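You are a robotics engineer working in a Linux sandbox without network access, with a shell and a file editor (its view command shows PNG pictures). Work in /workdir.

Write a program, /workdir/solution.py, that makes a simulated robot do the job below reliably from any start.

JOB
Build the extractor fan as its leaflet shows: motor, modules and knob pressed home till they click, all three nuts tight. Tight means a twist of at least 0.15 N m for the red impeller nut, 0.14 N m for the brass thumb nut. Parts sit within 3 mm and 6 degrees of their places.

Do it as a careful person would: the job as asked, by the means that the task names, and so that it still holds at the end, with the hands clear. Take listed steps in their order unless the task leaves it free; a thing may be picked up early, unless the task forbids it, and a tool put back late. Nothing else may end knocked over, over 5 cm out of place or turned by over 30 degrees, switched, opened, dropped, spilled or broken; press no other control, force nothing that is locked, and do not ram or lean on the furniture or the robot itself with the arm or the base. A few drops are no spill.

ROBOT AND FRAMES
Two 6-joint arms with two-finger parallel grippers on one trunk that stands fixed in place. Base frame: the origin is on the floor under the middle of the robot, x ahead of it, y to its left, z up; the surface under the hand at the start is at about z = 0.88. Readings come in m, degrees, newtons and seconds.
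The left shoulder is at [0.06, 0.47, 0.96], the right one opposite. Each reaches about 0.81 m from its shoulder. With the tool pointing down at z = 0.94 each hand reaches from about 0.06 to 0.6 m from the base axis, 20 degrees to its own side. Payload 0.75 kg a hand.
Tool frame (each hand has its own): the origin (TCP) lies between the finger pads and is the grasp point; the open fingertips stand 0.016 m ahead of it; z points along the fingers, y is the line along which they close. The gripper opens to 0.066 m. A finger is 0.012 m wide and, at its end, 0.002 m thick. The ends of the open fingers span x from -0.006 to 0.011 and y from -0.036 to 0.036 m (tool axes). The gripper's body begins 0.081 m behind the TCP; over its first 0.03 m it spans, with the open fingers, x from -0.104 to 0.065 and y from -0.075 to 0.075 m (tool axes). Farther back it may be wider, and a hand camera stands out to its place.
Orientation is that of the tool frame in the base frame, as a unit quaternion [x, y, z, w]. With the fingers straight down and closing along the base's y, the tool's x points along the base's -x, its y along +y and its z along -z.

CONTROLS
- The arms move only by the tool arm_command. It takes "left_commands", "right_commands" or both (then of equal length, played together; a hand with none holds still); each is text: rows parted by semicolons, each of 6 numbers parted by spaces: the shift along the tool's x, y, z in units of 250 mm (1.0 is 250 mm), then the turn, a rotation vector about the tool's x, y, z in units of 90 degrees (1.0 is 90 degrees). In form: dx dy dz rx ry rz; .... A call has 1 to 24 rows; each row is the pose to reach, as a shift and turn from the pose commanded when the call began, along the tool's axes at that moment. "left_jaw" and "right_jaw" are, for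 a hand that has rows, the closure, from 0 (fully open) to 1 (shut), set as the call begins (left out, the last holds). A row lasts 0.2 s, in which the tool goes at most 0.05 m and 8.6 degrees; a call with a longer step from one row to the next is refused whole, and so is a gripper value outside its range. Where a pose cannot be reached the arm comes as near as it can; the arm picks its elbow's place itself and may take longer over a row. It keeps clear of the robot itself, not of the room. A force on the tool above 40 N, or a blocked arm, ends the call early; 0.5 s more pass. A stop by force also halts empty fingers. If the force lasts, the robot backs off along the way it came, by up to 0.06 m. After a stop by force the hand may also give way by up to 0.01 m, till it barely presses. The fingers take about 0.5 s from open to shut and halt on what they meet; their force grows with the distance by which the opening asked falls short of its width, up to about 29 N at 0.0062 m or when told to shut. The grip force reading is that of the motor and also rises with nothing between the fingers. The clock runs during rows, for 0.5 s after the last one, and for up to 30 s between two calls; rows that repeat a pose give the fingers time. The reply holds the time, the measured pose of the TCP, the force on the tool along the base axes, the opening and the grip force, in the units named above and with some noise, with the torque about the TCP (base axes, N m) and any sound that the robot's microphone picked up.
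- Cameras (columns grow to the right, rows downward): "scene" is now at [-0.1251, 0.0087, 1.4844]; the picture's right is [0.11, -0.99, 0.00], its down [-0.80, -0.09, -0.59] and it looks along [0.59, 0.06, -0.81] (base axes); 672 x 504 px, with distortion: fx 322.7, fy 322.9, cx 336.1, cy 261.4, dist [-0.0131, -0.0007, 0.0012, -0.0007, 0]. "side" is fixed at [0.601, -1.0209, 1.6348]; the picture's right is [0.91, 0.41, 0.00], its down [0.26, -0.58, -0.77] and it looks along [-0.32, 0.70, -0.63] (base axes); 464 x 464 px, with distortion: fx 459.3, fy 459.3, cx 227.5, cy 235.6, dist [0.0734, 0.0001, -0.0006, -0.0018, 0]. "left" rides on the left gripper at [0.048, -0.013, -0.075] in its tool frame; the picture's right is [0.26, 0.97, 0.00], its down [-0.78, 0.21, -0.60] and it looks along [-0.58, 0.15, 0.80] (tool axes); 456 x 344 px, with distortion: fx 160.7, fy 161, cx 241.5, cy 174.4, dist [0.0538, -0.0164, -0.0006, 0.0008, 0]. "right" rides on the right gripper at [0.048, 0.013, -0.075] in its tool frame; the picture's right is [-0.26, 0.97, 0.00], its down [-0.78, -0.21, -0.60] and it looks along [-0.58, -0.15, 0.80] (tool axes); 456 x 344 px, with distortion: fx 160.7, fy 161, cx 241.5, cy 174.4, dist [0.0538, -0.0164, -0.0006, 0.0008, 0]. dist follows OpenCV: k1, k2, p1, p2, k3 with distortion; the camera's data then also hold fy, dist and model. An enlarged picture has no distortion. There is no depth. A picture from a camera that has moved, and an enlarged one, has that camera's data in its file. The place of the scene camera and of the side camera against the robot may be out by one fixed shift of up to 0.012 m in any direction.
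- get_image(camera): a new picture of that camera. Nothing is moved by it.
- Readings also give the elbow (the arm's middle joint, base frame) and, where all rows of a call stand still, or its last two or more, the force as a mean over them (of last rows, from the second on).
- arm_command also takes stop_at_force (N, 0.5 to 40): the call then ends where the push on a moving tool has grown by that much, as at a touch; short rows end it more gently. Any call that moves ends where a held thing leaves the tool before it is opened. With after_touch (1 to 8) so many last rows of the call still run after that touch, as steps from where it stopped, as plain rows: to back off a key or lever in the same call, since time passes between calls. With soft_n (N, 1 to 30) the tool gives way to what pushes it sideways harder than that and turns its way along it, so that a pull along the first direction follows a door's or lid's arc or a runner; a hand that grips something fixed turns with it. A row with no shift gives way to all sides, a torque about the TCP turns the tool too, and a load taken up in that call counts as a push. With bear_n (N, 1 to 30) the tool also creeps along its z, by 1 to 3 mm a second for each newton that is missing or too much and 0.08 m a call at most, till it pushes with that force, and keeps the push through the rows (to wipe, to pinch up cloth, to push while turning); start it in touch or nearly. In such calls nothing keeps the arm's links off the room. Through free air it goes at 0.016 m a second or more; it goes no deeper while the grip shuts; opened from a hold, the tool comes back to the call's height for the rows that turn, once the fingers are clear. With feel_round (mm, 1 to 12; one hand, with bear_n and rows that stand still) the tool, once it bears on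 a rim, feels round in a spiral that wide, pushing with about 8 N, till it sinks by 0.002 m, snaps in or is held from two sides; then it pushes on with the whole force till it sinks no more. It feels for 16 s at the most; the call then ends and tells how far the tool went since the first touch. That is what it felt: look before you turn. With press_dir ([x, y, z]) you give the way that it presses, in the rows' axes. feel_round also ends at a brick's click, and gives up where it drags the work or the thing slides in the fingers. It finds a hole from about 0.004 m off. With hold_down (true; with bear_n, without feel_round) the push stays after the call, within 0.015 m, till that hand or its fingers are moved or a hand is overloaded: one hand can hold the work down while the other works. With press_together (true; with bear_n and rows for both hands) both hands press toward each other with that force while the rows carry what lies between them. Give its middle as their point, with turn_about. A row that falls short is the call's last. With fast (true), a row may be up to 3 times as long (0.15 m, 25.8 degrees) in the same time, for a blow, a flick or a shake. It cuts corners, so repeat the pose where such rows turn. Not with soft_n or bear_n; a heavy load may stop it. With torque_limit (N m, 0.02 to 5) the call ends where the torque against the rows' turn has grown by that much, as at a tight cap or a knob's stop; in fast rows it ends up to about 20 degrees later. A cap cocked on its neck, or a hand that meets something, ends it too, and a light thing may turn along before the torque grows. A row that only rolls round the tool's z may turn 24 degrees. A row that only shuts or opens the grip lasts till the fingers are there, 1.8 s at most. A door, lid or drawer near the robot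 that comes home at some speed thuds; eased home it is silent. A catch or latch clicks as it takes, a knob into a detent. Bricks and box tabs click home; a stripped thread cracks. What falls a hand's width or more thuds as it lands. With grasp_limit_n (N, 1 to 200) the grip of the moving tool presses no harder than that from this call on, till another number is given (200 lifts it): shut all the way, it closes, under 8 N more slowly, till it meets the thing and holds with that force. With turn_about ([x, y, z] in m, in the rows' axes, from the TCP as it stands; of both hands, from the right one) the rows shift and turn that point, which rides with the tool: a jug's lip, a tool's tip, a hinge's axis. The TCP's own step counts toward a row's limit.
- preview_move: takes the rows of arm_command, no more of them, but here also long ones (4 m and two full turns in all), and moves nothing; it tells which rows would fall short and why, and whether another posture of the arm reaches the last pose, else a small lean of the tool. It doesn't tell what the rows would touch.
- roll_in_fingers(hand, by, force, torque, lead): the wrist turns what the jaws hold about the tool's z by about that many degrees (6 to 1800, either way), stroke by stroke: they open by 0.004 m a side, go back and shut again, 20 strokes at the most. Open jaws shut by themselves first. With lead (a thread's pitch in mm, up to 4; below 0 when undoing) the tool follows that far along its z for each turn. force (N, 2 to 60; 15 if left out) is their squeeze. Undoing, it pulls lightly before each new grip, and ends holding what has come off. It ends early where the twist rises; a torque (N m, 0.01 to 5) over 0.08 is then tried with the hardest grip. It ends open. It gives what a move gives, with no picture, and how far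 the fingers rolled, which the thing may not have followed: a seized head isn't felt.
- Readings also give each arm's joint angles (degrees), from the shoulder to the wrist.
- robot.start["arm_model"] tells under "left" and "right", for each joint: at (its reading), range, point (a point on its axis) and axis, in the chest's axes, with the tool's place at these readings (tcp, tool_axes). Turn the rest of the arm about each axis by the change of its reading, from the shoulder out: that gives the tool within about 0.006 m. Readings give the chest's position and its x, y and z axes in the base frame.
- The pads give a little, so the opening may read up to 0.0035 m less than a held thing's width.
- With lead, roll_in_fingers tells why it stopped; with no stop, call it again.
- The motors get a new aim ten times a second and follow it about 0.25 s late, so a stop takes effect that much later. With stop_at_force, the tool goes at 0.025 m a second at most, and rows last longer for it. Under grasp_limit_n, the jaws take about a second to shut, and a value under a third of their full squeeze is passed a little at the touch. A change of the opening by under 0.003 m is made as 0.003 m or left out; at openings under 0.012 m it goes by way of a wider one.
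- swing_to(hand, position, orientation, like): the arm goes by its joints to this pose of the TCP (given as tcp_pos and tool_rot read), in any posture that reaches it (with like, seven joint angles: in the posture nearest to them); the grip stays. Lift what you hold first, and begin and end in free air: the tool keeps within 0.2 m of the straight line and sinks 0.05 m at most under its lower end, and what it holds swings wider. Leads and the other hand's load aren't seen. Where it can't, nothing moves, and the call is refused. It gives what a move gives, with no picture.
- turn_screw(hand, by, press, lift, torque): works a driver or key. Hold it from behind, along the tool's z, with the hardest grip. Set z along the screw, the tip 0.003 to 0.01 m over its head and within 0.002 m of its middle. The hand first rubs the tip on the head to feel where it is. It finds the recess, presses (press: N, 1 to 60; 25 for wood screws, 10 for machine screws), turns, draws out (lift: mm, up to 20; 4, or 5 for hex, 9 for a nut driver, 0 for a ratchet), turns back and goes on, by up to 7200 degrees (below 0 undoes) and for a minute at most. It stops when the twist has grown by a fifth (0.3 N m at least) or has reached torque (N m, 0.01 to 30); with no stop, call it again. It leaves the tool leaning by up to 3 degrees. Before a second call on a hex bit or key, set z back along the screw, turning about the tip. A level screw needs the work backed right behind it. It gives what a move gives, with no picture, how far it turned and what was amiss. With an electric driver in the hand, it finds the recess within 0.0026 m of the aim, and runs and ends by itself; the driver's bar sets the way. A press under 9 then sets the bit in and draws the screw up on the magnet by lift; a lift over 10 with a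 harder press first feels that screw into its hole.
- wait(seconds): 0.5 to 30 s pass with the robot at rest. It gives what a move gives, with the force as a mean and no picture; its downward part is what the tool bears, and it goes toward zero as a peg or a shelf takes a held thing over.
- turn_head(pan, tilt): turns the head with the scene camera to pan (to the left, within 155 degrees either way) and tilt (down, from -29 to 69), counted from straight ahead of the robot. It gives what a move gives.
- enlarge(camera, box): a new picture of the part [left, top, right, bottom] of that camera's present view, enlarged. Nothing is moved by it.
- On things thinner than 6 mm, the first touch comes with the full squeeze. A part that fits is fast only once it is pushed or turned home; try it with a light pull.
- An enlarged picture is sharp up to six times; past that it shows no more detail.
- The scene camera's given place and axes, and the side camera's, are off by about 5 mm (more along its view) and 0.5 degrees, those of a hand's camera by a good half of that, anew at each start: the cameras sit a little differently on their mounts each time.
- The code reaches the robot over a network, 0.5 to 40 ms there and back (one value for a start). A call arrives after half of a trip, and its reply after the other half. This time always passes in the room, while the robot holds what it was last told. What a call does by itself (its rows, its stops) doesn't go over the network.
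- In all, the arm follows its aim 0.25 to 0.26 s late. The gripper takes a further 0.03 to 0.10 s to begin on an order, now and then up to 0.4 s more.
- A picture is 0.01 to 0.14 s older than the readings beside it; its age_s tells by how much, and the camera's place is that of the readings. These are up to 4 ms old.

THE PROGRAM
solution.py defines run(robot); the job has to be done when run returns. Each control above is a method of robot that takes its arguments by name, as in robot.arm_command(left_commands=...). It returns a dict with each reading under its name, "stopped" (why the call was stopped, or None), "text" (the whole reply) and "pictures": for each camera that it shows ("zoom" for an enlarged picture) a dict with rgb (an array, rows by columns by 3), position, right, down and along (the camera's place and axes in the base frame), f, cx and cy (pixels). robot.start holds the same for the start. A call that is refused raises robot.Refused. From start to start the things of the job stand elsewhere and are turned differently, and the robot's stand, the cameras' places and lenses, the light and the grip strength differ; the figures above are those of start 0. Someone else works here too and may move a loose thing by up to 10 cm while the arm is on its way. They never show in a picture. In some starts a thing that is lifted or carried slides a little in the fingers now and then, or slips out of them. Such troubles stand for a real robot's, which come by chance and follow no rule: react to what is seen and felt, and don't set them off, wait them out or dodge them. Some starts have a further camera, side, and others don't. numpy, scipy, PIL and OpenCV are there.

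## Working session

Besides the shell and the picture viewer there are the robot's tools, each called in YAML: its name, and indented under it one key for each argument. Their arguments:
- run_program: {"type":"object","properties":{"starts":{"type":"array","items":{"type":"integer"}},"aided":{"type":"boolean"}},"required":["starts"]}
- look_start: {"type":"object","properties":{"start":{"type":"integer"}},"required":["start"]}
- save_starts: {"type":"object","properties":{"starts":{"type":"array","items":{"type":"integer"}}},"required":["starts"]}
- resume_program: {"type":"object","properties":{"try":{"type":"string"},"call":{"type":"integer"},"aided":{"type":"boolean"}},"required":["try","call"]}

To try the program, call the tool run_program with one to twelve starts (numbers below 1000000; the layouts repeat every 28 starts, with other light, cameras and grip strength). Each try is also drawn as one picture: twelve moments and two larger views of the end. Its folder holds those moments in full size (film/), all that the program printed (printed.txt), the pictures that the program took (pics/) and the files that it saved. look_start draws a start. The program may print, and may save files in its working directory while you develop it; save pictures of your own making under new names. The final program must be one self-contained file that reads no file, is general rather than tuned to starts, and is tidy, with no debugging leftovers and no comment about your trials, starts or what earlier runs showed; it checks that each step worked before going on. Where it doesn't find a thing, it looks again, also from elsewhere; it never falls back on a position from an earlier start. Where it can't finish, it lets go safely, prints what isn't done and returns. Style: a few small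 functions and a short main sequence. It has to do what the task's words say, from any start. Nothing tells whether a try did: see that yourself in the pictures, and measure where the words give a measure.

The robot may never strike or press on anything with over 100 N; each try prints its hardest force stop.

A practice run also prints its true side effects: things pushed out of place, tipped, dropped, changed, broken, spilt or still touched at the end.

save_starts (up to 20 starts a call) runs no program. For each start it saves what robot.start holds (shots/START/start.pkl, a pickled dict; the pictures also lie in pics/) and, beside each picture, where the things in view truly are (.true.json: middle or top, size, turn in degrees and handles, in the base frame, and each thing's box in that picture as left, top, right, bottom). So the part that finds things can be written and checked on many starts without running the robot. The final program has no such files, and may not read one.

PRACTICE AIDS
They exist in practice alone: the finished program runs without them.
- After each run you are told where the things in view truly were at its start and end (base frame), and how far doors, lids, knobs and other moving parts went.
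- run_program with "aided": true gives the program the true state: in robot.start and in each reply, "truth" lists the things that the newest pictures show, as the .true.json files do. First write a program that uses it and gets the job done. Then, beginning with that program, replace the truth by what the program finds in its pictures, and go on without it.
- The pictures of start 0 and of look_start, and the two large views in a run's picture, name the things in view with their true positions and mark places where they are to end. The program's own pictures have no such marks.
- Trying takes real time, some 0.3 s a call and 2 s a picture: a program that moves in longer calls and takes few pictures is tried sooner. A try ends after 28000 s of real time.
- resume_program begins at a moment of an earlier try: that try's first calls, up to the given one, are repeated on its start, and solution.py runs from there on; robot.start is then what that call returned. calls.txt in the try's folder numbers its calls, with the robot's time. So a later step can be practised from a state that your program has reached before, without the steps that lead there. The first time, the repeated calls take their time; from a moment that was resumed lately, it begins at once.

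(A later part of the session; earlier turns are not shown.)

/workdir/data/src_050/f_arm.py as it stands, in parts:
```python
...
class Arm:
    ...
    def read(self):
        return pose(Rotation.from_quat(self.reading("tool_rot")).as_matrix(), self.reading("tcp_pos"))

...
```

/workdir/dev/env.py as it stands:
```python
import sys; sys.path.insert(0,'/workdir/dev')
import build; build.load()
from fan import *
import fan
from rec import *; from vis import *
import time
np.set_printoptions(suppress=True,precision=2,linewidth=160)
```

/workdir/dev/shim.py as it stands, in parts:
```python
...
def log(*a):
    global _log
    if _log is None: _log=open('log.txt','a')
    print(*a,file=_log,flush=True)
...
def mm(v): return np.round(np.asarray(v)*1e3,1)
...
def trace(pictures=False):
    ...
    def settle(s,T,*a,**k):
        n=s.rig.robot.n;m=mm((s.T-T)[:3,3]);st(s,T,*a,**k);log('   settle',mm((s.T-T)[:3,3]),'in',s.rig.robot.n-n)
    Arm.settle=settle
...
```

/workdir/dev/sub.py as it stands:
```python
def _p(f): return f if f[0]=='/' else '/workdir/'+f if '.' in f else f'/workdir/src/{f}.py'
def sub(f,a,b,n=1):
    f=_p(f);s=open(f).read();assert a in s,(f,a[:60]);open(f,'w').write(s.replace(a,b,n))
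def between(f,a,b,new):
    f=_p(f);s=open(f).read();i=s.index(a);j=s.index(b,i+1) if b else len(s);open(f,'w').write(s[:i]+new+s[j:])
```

run_program:
  starts: [43,45,48,49,50,53,56,58,60,63]

```text
start 43: the program ran to its end; ended at 167 s after 155 calls; force stops 0; side effects: none; picture: runs/050_start43/film.png
truly, at the start (base frame, m): fan housing middle [0.432, 0.02, 0.934], turned -90.0 degrees; grey duct ring middle [0.493, -0.169, 0.913], turned 89.0 degrees; black impeller middle [0.484, -0.284, 0.903], turned -90.0 degrees; fan cover middle [0.432, 0.29, 0.922], turned -90.0 degrees; fan motor middle [0.37, -0.125, 0.92], turned -90.0 degrees; red impeller nut middle [0.329, -0.196, 0.897], turned 92.0 degrees; blue timer module middle [0.487, 0.155, 0.931], turned -90.0 degrees; green humidity module middle [0.533, -0.057, 0.898], turned 30.0 degrees; yellow capacitor middle [0.338, -0.007, 0.899], turned -176.0 degrees; brass thumb nut middle [0.334, -0.261, 0.895], turned 89.0 degrees; brass thumb nut middle [0.445, -0.357, 0.895], turned -150.0 degrees; blue timer knob middle [0.396, -0.379, 0.889], turned -179.0 degrees; fan parts board middle [0.432, 0.01, 0.884], turned -90.0 degrees; toothbrush middle [0.571, -0.035, 0.888], turned -92.0 degrees; tooth mug middle [0.594, 0.165, 0.928], turned 0.0 degrees; toothbrush middle [0.604, -0.025, 0.888], turned -88.0 degrees
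truly, at the end (base frame, m): fan housing middle [0.432, 0.02, 0.934], turned -90.0 degrees; grey duct ring middle [0.493, -0.169, 0.913], turned 89.0 degrees; black impeller middle [0.484, -0.284, 0.903], turned -90.0 degrees; fan cover middle [0.432, 0.29, 0.922], turned -90.0 degrees; fan motor middle [0.37, -0.125, 0.92], turned -90.0 degrees; red impeller nut middle [0.329, -0.196, 0.897], turned 92.0 degrees; blue timer module middle [0.487, 0.155, 0.931], turned -90.0 degrees; green humidity module middle [0.533, -0.057, 0.898], turned 30.0 degrees; yellow capacitor middle [0.338, -0.007, 0.899], turned -176.0 degrees; brass thumb nut middle [0.334, -0.261, 0.895], turned 89.0 degrees; brass thumb nut middle [0.445, -0.357, 0.895], turned -150.0 degrees; blue timer knob middle [0.396, -0.379, 0.889], turned -179.0 degrees; fan leaflet middle [0.417, -0.632, 1.013], turned -91.0 degrees
truly, parts that move: ultraviolet steriliser start button slides from 0 (shut) to 3 (open) mm: -0 at the start, -0 to -0 on the way, -0 at the end; ultrasonic cleaner start button slides from 0 (shut) to 3 (open) mm: -0 at the start, -0 to -0 on the way, -0 at the end; sensor soap dispenser power button slides from 0 (shut) to 3 (open) mm: -0 at the start, -0 to -0 on the way, -0 at the end
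the hand can't get to the duct ring that way
Not done: duct ring, motor, impeller, red nut, humidity module, capacitor, timer module, cover, brass nut, brass nut, knob

start 45: the program ran to its end; ended at 151 s after 145 calls; force stops 0; side effects: none; picture: runs/050_start45/film.png
truly, at the start (base frame, m): fan housing middle [0.482, 0.07, 0.934], turned -90.0 degrees; grey duct ring middle [0.527, -0.105, 0.913], turned -90.0 degrees; black impeller middle [0.534, -0.234, 0.903], turned -90.0 degrees; fan cover middle [0.541, 0.389, 0.922], turned -98.0 degrees; fan motor middle [0.425, -0.091, 0.911], turned 0.0 degrees; red impeller nut middle [0.45, -0.194, 0.897], turned -77.0 degrees; blue timer module middle [0.537, 0.205, 0.931], turned -90.0 degrees; green humidity module middle [0.381, -0.002, 0.898], turned 87.0 degrees; yellow capacitor middle [0.383, 0.269, 0.899], turned 55.0 degrees; brass thumb nut middle [0.385, -0.31, 0.895], turned 86.0 degrees; brass thumb nut middle [0.433, -0.3, 0.895], turned -77.0 degrees; blue timer knob middle [0.456, -0.252, 0.896], turned -70.0 degrees; fan parts board middle [0.482, 0.06, 0.884], turned -90.0 degrees; tooth mug middle [0.644, 0.215, 0.928], turned 0.0 degrees; toothbrush middle [0.621, 0.015, 0.888], turned -92.0 degrees; dental retainer middle [0.639, -0.15, 0.885], turned 0.0 degrees
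truly, at the end (base frame, m): fan housing middle [0.482, 0.07, 0.934], turned -90.0 degrees; grey duct ring middle [0.527, -0.105, 0.913], turned -90.0 degrees; black impeller middle [0.534, -0.234, 0.903], turned -90.0 degrees; fan cover middle [0.541, 0.389, 0.922], turned -98.0 degrees; fan motor middle [0.425, -0.091, 0.911], turned 0.0 degrees; red impeller nut middle [0.45, -0.194, 0.897], turned -77.0 degrees; blue timer module middle [0.537, 0.205, 0.931], turned -90.0 degrees; green humidity module middle [0.381, -0.002, 0.898], turned 87.0 degrees; yellow capacitor middle [0.383, 0.269, 0.899], turned 55.0 degrees; brass thumb nut middle [0.385, -0.31, 0.895], turned 86.0 degrees; brass thumb nut middle [0.433, -0.3, 0.895], turned -77.0 degrees; blue timer knob middle [0.456, -0.252, 0.896], turned -70.0 degrees; fan leaflet middle [0.471, -0.553, 1.013], turned -90.0 degrees
the hand can't get to the housing that way
Not done: duct ring, motor, impeller, red nut, humidity module, capacitor, timer module, cover, brass nut, brass nut, knob

start 48: the program ran to its end; ended at 166 s after 153 calls; force stops 0; side effects: none; picture: runs/050_start48/film.png
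truly, at the start (base frame, m): fan housing middle [0.482, 0.02, 0.934], turned -90.0 degrees; grey duct ring middle [0.527, -0.155, 0.913], turned -90.0 degrees; black impeller middle [0.506, -0.324, 0.903], turned 161.0 degrees; fan cover middle [0.5, 0.325, 0.922], turned -156.0 degrees; fan motor middle [0.42, -0.125, 0.92], turned -90.0 degrees; red impeller nut middle [0.737, -0.195, 0.888], turned 29.0 degrees; blue timer module middle [0.537, 0.155, 0.931], turned -90.0 degrees; green humidity module middle [0.356, -0.018, 0.892], turned -90.0 degrees; yellow capacitor middle [0.392, 0.088, 0.899], turned 2.0 degrees; brass thumb nut middle [0.361, -0.413, 0.886], turned -176.0 degrees; brass thumb nut middle [0.361, -0.159, 0.886], turned 108.0 degrees; blue timer knob middle [0.609, -0.165, 0.887], turned -99.0 degrees; fan leaflet middle [0.484, -0.605, 1.013], turned -90.0 degrees; fan parts board middle [0.482, 0.01, 0.884], turned -90.0 degrees; rinsing cup middle [0.628, -0.695, 0.918], turned 0.0 degrees; pill dish middle [0.636, -0.592, 0.885], turned 0.0 degrees
truly, at the end (base frame, m): fan housing middle [0.482, 0.02, 0.934], turned -90.0 degrees; grey duct ring middle [0.527, -0.155, 0.913], turned -90.0 degrees; black impeller middle [0.506, -0.324, 0.903], turned 161.0 degrees; fan cover middle [0.5, 0.325, 0.922], turned -156.0 degrees; fan motor middle [0.42, -0.125, 0.92], turned -90.0 degrees; red impeller nut middle [0.737, -0.195, 0.888], turned 29.0 degrees; blue timer module middle [0.537, 0.155, 0.931], turned -90.0 degrees; green humidity module middle [0.356, -0.018, 0.892], turned -90.0 degrees; yellow capacitor middle [0.392, 0.088, 0.899], turned 2.0 degrees; brass thumb nut middle [0.361, -0.413, 0.886], turned -176.0 degrees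; brass thumb nut middle [0.361, -0.159, 0.886], turned 108.0 degrees; blue timer knob middle [0.609, -0.165, 0.887], turned -99.0 degrees; fan leaflet middle [0.484, -0.605, 1.013], turned -90.0 degrees
truly, parts that move: ultraviolet steriliser start button slides from 0 (shut) to 3 (open) mm: -0 at the start, -0 to -0 on the way, -0 at the end
the hand can't get to the duct ring that way
Not done: duct ring, motor, impeller, red nut, humidity module, capacitor, timer module, cover, brass nut, brass nut, knob

start 49: the program ran to its end; ended at 153 s after 141 calls; force stops 0; side effects: none; picture: runs/050_start49/film.png
truly, at the start (base frame, m): fan housing middle [0.432, 0.02, 0.934], turned -90.0 degrees; grey duct ring middle [0.477, -0.155, 0.913], turned -90.0 degrees; black impeller middle [0.484, -0.284, 0.903], turned -90.0 degrees; fan cover middle [0.408, 0.289, 0.922], turned 92.0 degrees; fan motor middle [0.352, -0.106, 0.911], turned 139.0 degrees; red impeller nut middle [0.56, -0.177, 0.888], turned 148.0 degrees; blue timer module middle [0.487, 0.155, 0.931], turned -90.0 degrees; green humidity module middle [0.323, -0.046, 0.898], turned 43.0 degrees; yellow capacitor middle [0.53, 0.288, 0.899], turned 20.0 degrees; brass thumb nut middle [0.521, -0.357, 0.895], turned 12.0 degrees; brass thumb nut middle [0.365, -0.357, 0.895], turned 51.0 degrees; blue timer knob middle [0.454, -0.366, 0.896], turned -89.0 degrees; fan parts board middle [0.432, 0.01, 0.884], turned -90.0 degrees; tooth mug middle [0.594, 0.165, 0.928], turned 0.0 degrees; toothbrush middle [0.571, -0.035, 0.888], turned -92.0 degrees; dental retainer middle [0.589, -0.2, 0.885], turned 0.0 degrees
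truly, at the end (base frame, m): fan housing middle [0.432, 0.02, 0.934], turned -90.0 degrees; grey duct ring middle [0.477, -0.155, 0.913], turned -90.0 degrees; black impeller middle [0.484, -0.284, 0.903], turned -90.0 degrees; fan cover middle [0.408, 0.289, 0.922], turned 92.0 degrees; fan motor middle [0.352, -0.106, 0.911], turned 139.0 degrees; red impeller nut middle [0.56, -0.177, 0.888], turned 148.0 degrees; blue timer module middle [0.487, 0.155, 0.931], turned -90.0 degrees; green humidity module middle [0.323, -0.046, 0.898], turned 43.0 degrees; yellow capacitor middle [0.53, 0.288, 0.899], turned 20.0 degrees; brass thumb nut middle [0.521, -0.357, 0.895], turned 12.0 degrees; brass thumb nut middle [0.365, -0.357, 0.895], turned 51.0 degrees; blue timer knob middle [0.454, -0.366, 0.896], turned -89.0 degrees; fan leaflet middle [0.434, -0.605, 1.013], turned -90.0 degrees
truly, parts that move: ultraviolet steriliser start button slides from 0 (shut) to 3 (open) mm: -0 at the start, -0 to -0 on the way, -0 at the end; ultrasonic cleaner start button slides from 0 (shut) to 3 (open) mm: -0 at the start, -0 to -0 on the way, -0 at the end
the hand can't get to the duct ring that way
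Not done: duct ring, motor, impeller, red nut, humidity module, capacitor, timer module, cover, brass nut, brass nut, knob

start 50: the program ran to its end; ended at 135 s after 145 calls; force stops 0; side effects: none; picture: runs/050_start50/film.png
truly, at the start (base frame, m): fan housing middle [0.386, -0.122, 0.934], turned -11.0 degrees; grey duct ring middle [0.427, -0.305, 0.913], turned -90.0 degrees; black impeller middle [0.408, -0.454, 0.903], turned -58.0 degrees; fan cover middle [0.428, 0.202, 0.922], turned 92.0 degrees; fan motor middle [0.366, 0.014, 0.911], turned 124.0 degrees; red impeller nut middle [0.263, -0.483, 0.893], turned 15.0 degrees; blue timer module middle [0.437, 0.005, 0.931], turned -90.0 degrees; green humidity module middle [0.424, 0.083, 0.898], turned -6.0 degrees; yellow capacitor middle [0.521, -0.045, 0.89], turned 67.0 degrees; brass thumb nut middle [0.628, -0.339, 0.886], turned -159.0 degrees; blue timer knob middle [0.321, -0.388, 0.896], turned -133.0 degrees; fan parts board middle [0.382, -0.14, 0.884], turned -90.0 degrees; tooth mug middle [0.544, 0.015, 0.928], turned 0.0 degrees; toothbrush middle [0.521, -0.185, 0.888], turned -92.0 degrees; toothbrush middle [0.554, -0.175, 0.888], turned -88.0 degrees; sensor soap dispenser power button middle [0.659, 0.165, 1.054], slid to -0.0 (shut 0.0, open 0.003)
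truly, at the end (base frame, m): fan housing middle [0.386, -0.122, 0.934], turned -11.0 degrees; grey duct ring middle [0.427, -0.305, 0.913], turned -90.0 degrees; black impeller middle [0.408, -0.454, 0.903], turned -58.0 degrees; fan cover middle [0.428, 0.202, 0.922], turned 92.0 degrees; fan motor middle [0.366, 0.014, 0.911], turned 124.0 degrees; red impeller nut middle [0.263, -0.483, 0.893], turned 15.0 degrees; blue timer module middle [0.437, 0.005, 0.931], turned -90.0 degrees; green humidity module middle [0.424, 0.083, 0.898], turned -6.0 degrees; yellow capacitor middle [0.521, -0.045, 0.89], turned 67.0 degrees; brass thumb nut middle [0.511, -0.308, 0.886], turned -139.0 degrees; brass thumb nut middle [0.628, -0.339, 0.886], turned -159.0 degrees; blue timer knob middle [0.321, -0.388, 0.896], turned -133.0 degrees; fan parts board middle [0.382, -0.14, 0.884], turned -90.0 degrees
truly, parts that move: sensor soap dispenser power button slides from 0 (shut) to 3 (open) mm: -0 at the start, -0 to -0 on the way, -0 at the end; ultraviolet steriliser start button slides from 0 (shut) to 3 (open) mm: -0 at the start, -0 to -0 on the way, -0 at the end; electric toothbrush button slides from 0 (shut) to 3 (open) mm: -0 at the start, -0 to -0 on the way, -0 at the end
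the hand can't get to the duct ring that way
Not done: duct ring, motor, impeller, red nut, humidity module, capacitor, timer module, cover, brass nut, brass nut, knob

start 53: the program ran to its end; ended at 146 s after 154 calls; force stops 0; side effects: none; picture: runs/050_start53/film.png
truly, at the start (base frame, m): fan housing middle [0.332, -0.08, 0.934], turned -90.0 degrees; grey duct ring middle [0.377, -0.255, 0.913], turned -90.0 degrees; black impeller middle [0.374, -0.386, 0.903], turned -11.0 degrees; fan cover middle [0.372, 0.28, 0.922], turned -104.0 degrees; fan motor middle [0.281, -0.241, 0.911], turned -10.0 degrees; red impeller nut middle [0.295, -0.399, 0.897], turned 138.0 degrees; blue timer module middle [0.387, 0.055, 0.931], turned -90.0 degrees; green humidity module middle [0.217, -0.201, 0.897], turned 92.0 degrees; yellow capacitor middle [0.425, -0.15, 0.899], turned -66.0 degrees; brass thumb nut middle [0.543, -0.291, 0.886], turned -154.0 degrees; brass thumb nut middle [0.307, -0.464, 0.895], turned 149.0 degrees; blue timer knob middle [0.228, -0.497, 0.89], turned -162.0 degrees; fan parts board middle [0.332, -0.09, 0.884], turned -90.0 degrees; tooth mug middle [0.494, 0.065, 0.928], turned 0.0 degrees; toothbrush middle [0.471, -0.135, 0.888], turned -92.0 degrees; toothbrush middle [0.504, -0.125, 0.888], turned -88.0 degrees
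truly, at the end (base frame, m): fan housing middle [0.332, -0.08, 0.934], turned -90.0 degrees; grey duct ring middle [0.377, -0.255, 0.913], turned -90.0 degrees; black impeller middle [0.374, -0.386, 0.903], turned -11.0 degrees; fan cover middle [0.372, 0.28, 0.922], turned -104.0 degrees; fan motor middle [0.281, -0.241, 0.911], turned -10.0 degrees; red impeller nut middle [0.295, -0.399, 0.897], turned 138.0 degrees; blue timer module middle [0.387, 0.055, 0.931], turned -90.0 degrees; green humidity module middle [0.217, -0.201, 0.897], turned 92.0 degrees; yellow capacitor middle [0.425, -0.15, 0.899], turned -66.0 degrees; brass thumb nut middle [0.543, -0.291, 0.886], turned -154.0 degrees; brass thumb nut middle [0.307, -0.464, 0.895], turned 149.0 degrees; blue timer knob middle [0.228, -0.497, 0.89], turned -162.0 degrees; fan leaflet middle [0.334, -0.705, 1.013], turned -90.0 degrees; spectacles middle [0.479, -0.445, 0.901], turned -90.0 degrees; face cloth middle [0.454, 0.468, 0.853], its own corners [[0.365, 0.355, 0.853], [0.561, 0.377, 0.854], [0.54, 0.574, 0.853], [0.344, 0.552, 0.853]], 100% lying open; dental retainer middle [0.489, -0.3, 0.885], turned 0.0 degrees
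truly, parts that move: washing machine start button slides from 0 (shut) to 3 (open) mm: -0 at the start, -0 to -0 on the way, -0 at the end; electric toothbrush button slides from 0 (shut) to 3 (open) mm: -0 at the start, -0 to -0 on the way, -0 at the end; ultraviolet steriliser start button slides from 0 (shut) to 3 (open) mm: -0 at the start, -0 to -0 on the way, -0 at the end; sensor soap dispenser power button slides from 0 (shut) to 3 (open) mm: -0 at the start, -0 to -0 on the way, -0 at the end
the hand can't get to the duct ring that way
Not done: duct ring, motor, impeller, red nut, humidity module, capacitor, timer module, cover, brass nut, brass nut, knob

start 56: the program ran to its end; ended at 122 s after 142 calls; force stops 0; side effects: none; picture: runs/050_start56/film.png
truly, at the start (base frame, m): fan housing middle [0.332, 0.02, 0.934], turned -90.0 degrees; grey duct ring middle [0.377, -0.155, 0.913], turned -90.0 degrees; black impeller middle [0.384, -0.284, 0.903], turned -90.0 degrees; fan cover middle [0.388, 0.356, 0.922], turned -144.0 degrees; fan motor middle [0.27, -0.125, 0.92], turned -90.0 degrees; red impeller nut middle [0.227, -0.271, 0.897], turned 6.0 degrees; blue timer module middle [0.387, 0.155, 0.931], turned -90.0 degrees; green humidity module middle [0.223, 0.236, 0.898], turned 152.0 degrees; yellow capacitor middle [0.425, 0.004, 0.899], turned 10.0 degrees; brass thumb nut middle [0.268, -0.197, 0.895], turned -107.0 degrees; brass thumb nut middle [0.224, -0.036, 0.895], turned 62.0 degrees; blue timer knob middle [0.303, -0.245, 0.896], turned -35.0 degrees; fan parts board middle [0.332, 0.01, 0.884], turned -90.0 degrees; tooth mug middle [0.494, 0.165, 0.928], turned 0.0 degrees; toothbrush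 middle [0.471, -0.035, 0.888], turned -92.0 degrees; toothbrush middle [0.504, -0.025, 0.888], turned -88.0 degrees
truly, at the end (base frame, m): fan housing middle [0.332, 0.02, 0.934], turned -90.0 degrees; grey duct ring middle [0.377, -0.155, 0.913], turned -90.0 degrees; black impeller middle [0.384, -0.284, 0.903], turned -90.0 degrees; fan cover middle [0.388, 0.356, 0.922], turned -144.0 degrees; fan motor middle [0.27, -0.125, 0.92], turned -90.0 degrees; red impeller nut middle [0.227, -0.271, 0.897], turned 6.0 degrees; blue timer module middle [0.387, 0.155, 0.931], turned -90.0 degrees; green humidity module middle [0.223, 0.236, 0.898], turned 152.0 degrees; yellow capacitor middle [0.425, 0.004, 0.899], turned 10.0 degrees; brass thumb nut middle [0.268, -0.197, 0.895], turned -107.0 degrees; brass thumb nut middle [0.224, -0.036, 0.895], turned 62.0 degrees; blue timer knob middle [0.303, -0.245, 0.896], turned -35.0 degrees; fan leaflet middle [0.334, -0.605, 1.013], turned -90.0 degrees; spectacles middle [0.479, -0.345, 0.901], turned -90.0 degrees
truly, parts that move: ultraviolet steriliser start button slides from 0 (shut) to 3 (open) mm: -0 at the start, -0 to -0 on the way, -0 at the end; ultrasonic cleaner start button slides from 0 (shut) to 3 (open) mm: -0 at the start, -0 to -0 on the way, -0 at the end
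the hand can't get to the duct ring that way
Not done: duct ring, motor, impeller, red nut, humidity module, capacitor, timer module, cover, brass nut, brass nut, knob

start 58: the program ran to its end; ended at 136 s after 138 calls; force stops 0; side effects: none; picture: runs/050_start58/film.png
truly, at the start (base frame, m): fan housing middle [0.421, 0.045, 0.934], turned -13.0 degrees; grey duct ring middle [0.477, -0.155, 0.913], turned -90.0 degrees; black impeller middle [0.451, -0.276, 0.903], turned 85.0 degrees; fan cover middle [0.483, 0.349, 0.921], turned 12.0 degrees; fan motor middle [0.352, -0.101, 0.911], turned -1.0 degrees; red impeller nut middle [0.362, -0.219, 0.897], turned 86.0 degrees; blue timer module middle [0.487, 0.155, 0.931], turned -90.0 degrees; green humidity module middle [0.518, -0.07, 0.898], turned -38.0 degrees; yellow capacitor middle [0.336, 0.318, 0.899], turned 84.0 degrees; brass thumb nut middle [0.33, -0.336, 0.895], turned -83.0 degrees; brass thumb nut middle [0.562, -0.21, 0.89], turned -158.0 degrees; blue timer knob middle [0.369, -0.284, 0.896], turned -3.0 degrees; fan parts board middle [0.432, 0.01, 0.884], turned -90.0 degrees; tooth mug middle [0.594, 0.165, 0.928], turned 0.0 degrees; toothbrush middle [0.571, -0.035, 0.888], turned -92.0 degrees; toothbrush middle [0.604, -0.025, 0.888], turned -88.0 degrees
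truly, at the end (base frame, m): fan housing middle [0.421, 0.045, 0.934], turned -13.0 degrees; grey duct ring middle [0.477, -0.155, 0.913], turned -90.0 degrees; black impeller middle [0.451, -0.276, 0.903], turned 85.0 degrees; fan cover middle [0.483, 0.349, 0.921], turned 12.0 degrees; fan motor middle [0.352, -0.101, 0.911], turned -1.0 degrees; red impeller nut middle [0.362, -0.219, 0.897], turned 86.0 degrees; blue timer module middle [0.487, 0.155, 0.931], turned -90.0 degrees; green humidity module middle [0.518, -0.07, 0.898], turned -38.0 degrees; yellow capacitor middle [0.336, 0.318, 0.899], turned 84.0 degrees; brass thumb nut middle [0.33, -0.336, 0.895], turned -83.0 degrees; brass thumb nut middle [0.562, -0.21, 0.89], turned -158.0 degrees; blue timer knob middle [0.369, -0.284, 0.896], turned -3.0 degrees; fan leaflet middle [0.422, -0.61, 1.013], turned -91.0 degrees
truly, parts that move: ultraviolet steriliser start button slides from 0 (shut) to 3 (open) mm: -0 at the start, -0 to -0 on the way, -0 at the end
the hand can't get to the duct ring that way
Not done: duct ring, motor, impeller, red nut, humidity module, capacitor, timer module, cover, brass nut, brass nut, knob

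start 60: the program ran to its end; ended at 131 s after 137 calls; force stops 0; side effects: none; picture: runs/050_start60/film.png
truly, at the start (base frame, m): fan housing middle [0.455, -0.057, 0.934], turned 13.0 degrees; grey duct ring middle [0.527, -0.255, 0.913], turned -90.0 degrees; black impeller middle [0.534, -0.384, 0.903], turned -90.0 degrees; fan cover middle [0.482, 0.19, 0.922], turned -90.0 degrees; fan motor middle [0.42, -0.225, 0.92], turned -90.0 degrees; red impeller nut middle [0.411, -0.454, 0.897], turned -27.0 degrees; blue timer module middle [0.537, 0.055, 0.931], turned -90.0 degrees; green humidity module middle [0.579, 0.109, 0.898], turned 53.0 degrees; yellow capacitor middle [0.584, 0.201, 0.899], turned 141.0 degrees; brass thumb nut middle [0.361, -0.391, 0.886], turned -23.0 degrees; brass thumb nut middle [0.365, -0.176, 0.892], turned 76.0 degrees; blue timer knob middle [0.498, -0.452, 0.896], turned 151.0 degrees; fan parts board middle [0.482, -0.09, 0.884], turned -90.0 degrees; washing machine programme dial middle [0.434, 0.605, 0.762], turned to -0.0 degrees (shut 0.0, open 240.0); toothbrush middle [0.621, -0.135, 0.888], turned -92.0 degrees; face cloth middle [0.604, 0.468, 0.853], its own corners [[0.515, 0.355, 0.853], [0.711, 0.377, 0.854], [0.69, 0.574, 0.853], [0.494, 0.552, 0.853]], 100% lying open
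truly, at the end (base frame, m): fan housing middle [0.455, -0.057, 0.934], turned 13.0 degrees; grey duct ring middle [0.527, -0.255, 0.913], turned -90.0 degrees; black impeller middle [0.534, -0.384, 0.903], turned -90.0 degrees; fan cover middle [0.482, 0.19, 0.922], turned -90.0 degrees; fan motor middle [0.42, -0.225, 0.92], turned -90.0 degrees; red impeller nut middle [0.411, -0.454, 0.897], turned -27.0 degrees; blue timer module middle [0.537, 0.055, 0.931], turned -90.0 degrees; green humidity module middle [0.579, 0.109, 0.898], turned 53.0 degrees; yellow capacitor middle [0.584, 0.201, 0.899], turned 141.0 degrees; brass thumb nut middle [0.361, -0.391, 0.886], turned -23.0 degrees; brass thumb nut middle [0.365, -0.176, 0.892], turned 76.0 degrees; blue timer knob middle [0.498, -0.452, 0.896], turned 151.0 degrees
truly, parts that move: washing machine programme dial turns from 0 (shut) to 240 (open) degrees: -0 at the start, -0 to -0 on the way, -0 at the end; ultraviolet steriliser start button slides from 0 (shut) to 3 (open) mm: -0 at the start, -0 to -0 on the way, -0 at the end
the hand can't get to the duct ring that way
Not done: duct ring, motor, impeller, red nut, humidity module, capacitor, timer module, cover, brass nut, brass nut, knob

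start 63: the program ran to its end; ended at 126 s after 137 calls; force stops 0; side effects: none; picture: runs/050_start63/film.png
truly, at the start (base frame, m): fan housing middle [0.348, 0.015, 0.934], turned -10.0 degrees; grey duct ring middle [0.377, -0.155, 0.913], turned -90.0 degrees; black impeller middle [0.384, -0.284, 0.903], turned -90.0 degrees; fan cover middle [0.361, 0.293, 0.922], turned 99.0 degrees; fan motor middle [0.228, 0.203, 0.911], turned 176.0 degrees; red impeller nut middle [0.288, -0.156, 0.897], turned 167.0 degrees; blue timer module middle [0.387, 0.155, 0.931], turned -90.0 degrees; green humidity module middle [0.25, 0.266, 0.898], turned 128.0 degrees; yellow capacitor middle [0.49, 0.1, 0.89], turned -168.0 degrees; brass thumb nut middle [0.302, -0.253, 0.895], turned -18.0 degrees; brass thumb nut middle [0.214, -0.312, 0.891], turned 110.0 degrees; blue timer knob middle [0.472, -0.165, 0.887], turned -34.0 degrees; fan parts board middle [0.332, 0.01, 0.884], turned -90.0 degrees; toothbrush middle [0.471, -0.035, 0.888], turned -92.0 degrees; toothbrush middle [0.504, -0.025, 0.888], turned -88.0 degrees; tooth mug middle [0.494, 0.165, 0.928], turned 0.0 degrees
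truly, at the end (base frame, m): fan housing middle [0.348, 0.015, 0.934], turned -10.0 degrees; grey duct ring middle [0.377, -0.155, 0.913], turned -90.0 degrees; black impeller middle [0.384, -0.284, 0.903], turned -90.0 degrees; fan cover middle [0.361, 0.293, 0.922], turned 99.0 degrees; fan motor middle [0.228, 0.203, 0.911], turned 176.0 degrees; red impeller nut middle [0.288, -0.156, 0.897], turned 167.0 degrees; blue timer module middle [0.387, 0.155, 0.931], turned -90.0 degrees; green humidity module middle [0.25, 0.266, 0.898], turned 128.0 degrees; yellow capacitor middle [0.49, 0.1, 0.89], turned -168.0 degrees; brass thumb nut middle [0.302, -0.253, 0.895], turned -18.0 degrees; brass thumb nut middle [0.214, -0.312, 0.891], turned 110.0 degrees; blue timer knob middle [0.472, -0.165, 0.887], turned -34.0 degrees; fan leaflet middle [0.316, -0.632, 1.013], turned -91.0 degrees; spectacles middle [0.479, -0.345, 0.901], turned -90.0 degrees; ultrasonic cleaner start button middle [0.536, -0.39, 0.927], slid to -0.0 (shut 0.0, open 0.003)
truly, parts that move: ultraviolet steriliser start button slides from 0 (shut) to 3 (open) mm: -0 at the start, -0 to -0 on the way, -0 at the end; ultrasonic cleaner start button slides from 0 (shut) to 3 (open) mm: -0 at the start, -0 to -0 on the way, -0 at the end
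the hand can't get to the duct ring that way
Not done: duct ring, motor, impeller, red nut, humidity module, capacitor, timer module, cover, brass nut, brass nut, knob
```

```bash
cd /workdir && grep -B2 -m1 "can't get" runs/050_start56/log.txt | cut -c1-140; python - <<'E'
exec(open('dev/sub.py').read())
sub('dev/shim.py',"st(s,T,*a,**k);log('   settle',mm((s.T-T)[:3,3]),'in',s.rig.robot.n-n)","r=st(s,T,*a,**k);log('   settle',mm((s.T-T)[:3,3]),'in',s.rig.robot.n-n);return r")
E
cat dev/replay.py; rm -rf runs/050_*/pics runs/050_*/film
```

```text
#74 62 look_at r duct ring 0.61 c0.22 n=261 at [ 376.5 -154.4  912.6] up [ 0. -0.  1.]
   settle [ 0.8  0.6 -0.5] in 1
#76 65 TROUBLE take_hold the hand can't get to the duct ring that way 0.61
"replay.py RUN_START [upto]: replays a recorded run offline with the present code (while the calls stay the same)"
import sys;exec(open('/workdir/dev/env.py').read())
import shim
class End(BaseException): pass
def replay(run,upto,ck=None,quiet=True):
    d=glob.glob(f'/workdir/runs/{run}')[0];r=shim.Replay(d)
    class R:
        Refused=r.Refused;start=r.start;_t0=time.time()
        n=property(lambda s:r.n)
        def __getattr__(s,name):
            def call(**k):
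                if r.n>=upto: raise End
                return getattr(r,name)(**k)
            return call
    robot=R();shim.log=(lambda *a:0) if quiet else print
    if not hasattr(fan,'_traced'): shim.trace();fan._traced=1
    shim.save=lambda *a:0
    if ck:
        rig=shim.restore(robot,glob.glob(f'/workdir/runs/{ck}' if '/' in str(ck) else f'{d}/ck_{ck:04d}*')[0])
        if '/' not in str(ck): r.n=ck;rig.base=0;rig.reply=[l[3] for l in r.log[:ck+1] if 'left_tcp_pos' in l[3]][-1]
    else: rig=Rig(robot)
    try:
        if not ck: fan.persist(rig,fan.get_ready)
        for p in rig.parts:
            if not p.done: fan.persist(rig,fan.build_on,p)
    except End: pass
    return rig
if __name__=='__main__': replay(sys.argv[1],int(sys.argv[2]),int(sys.argv[3]) if sys.argv[3:] else None,False)
```

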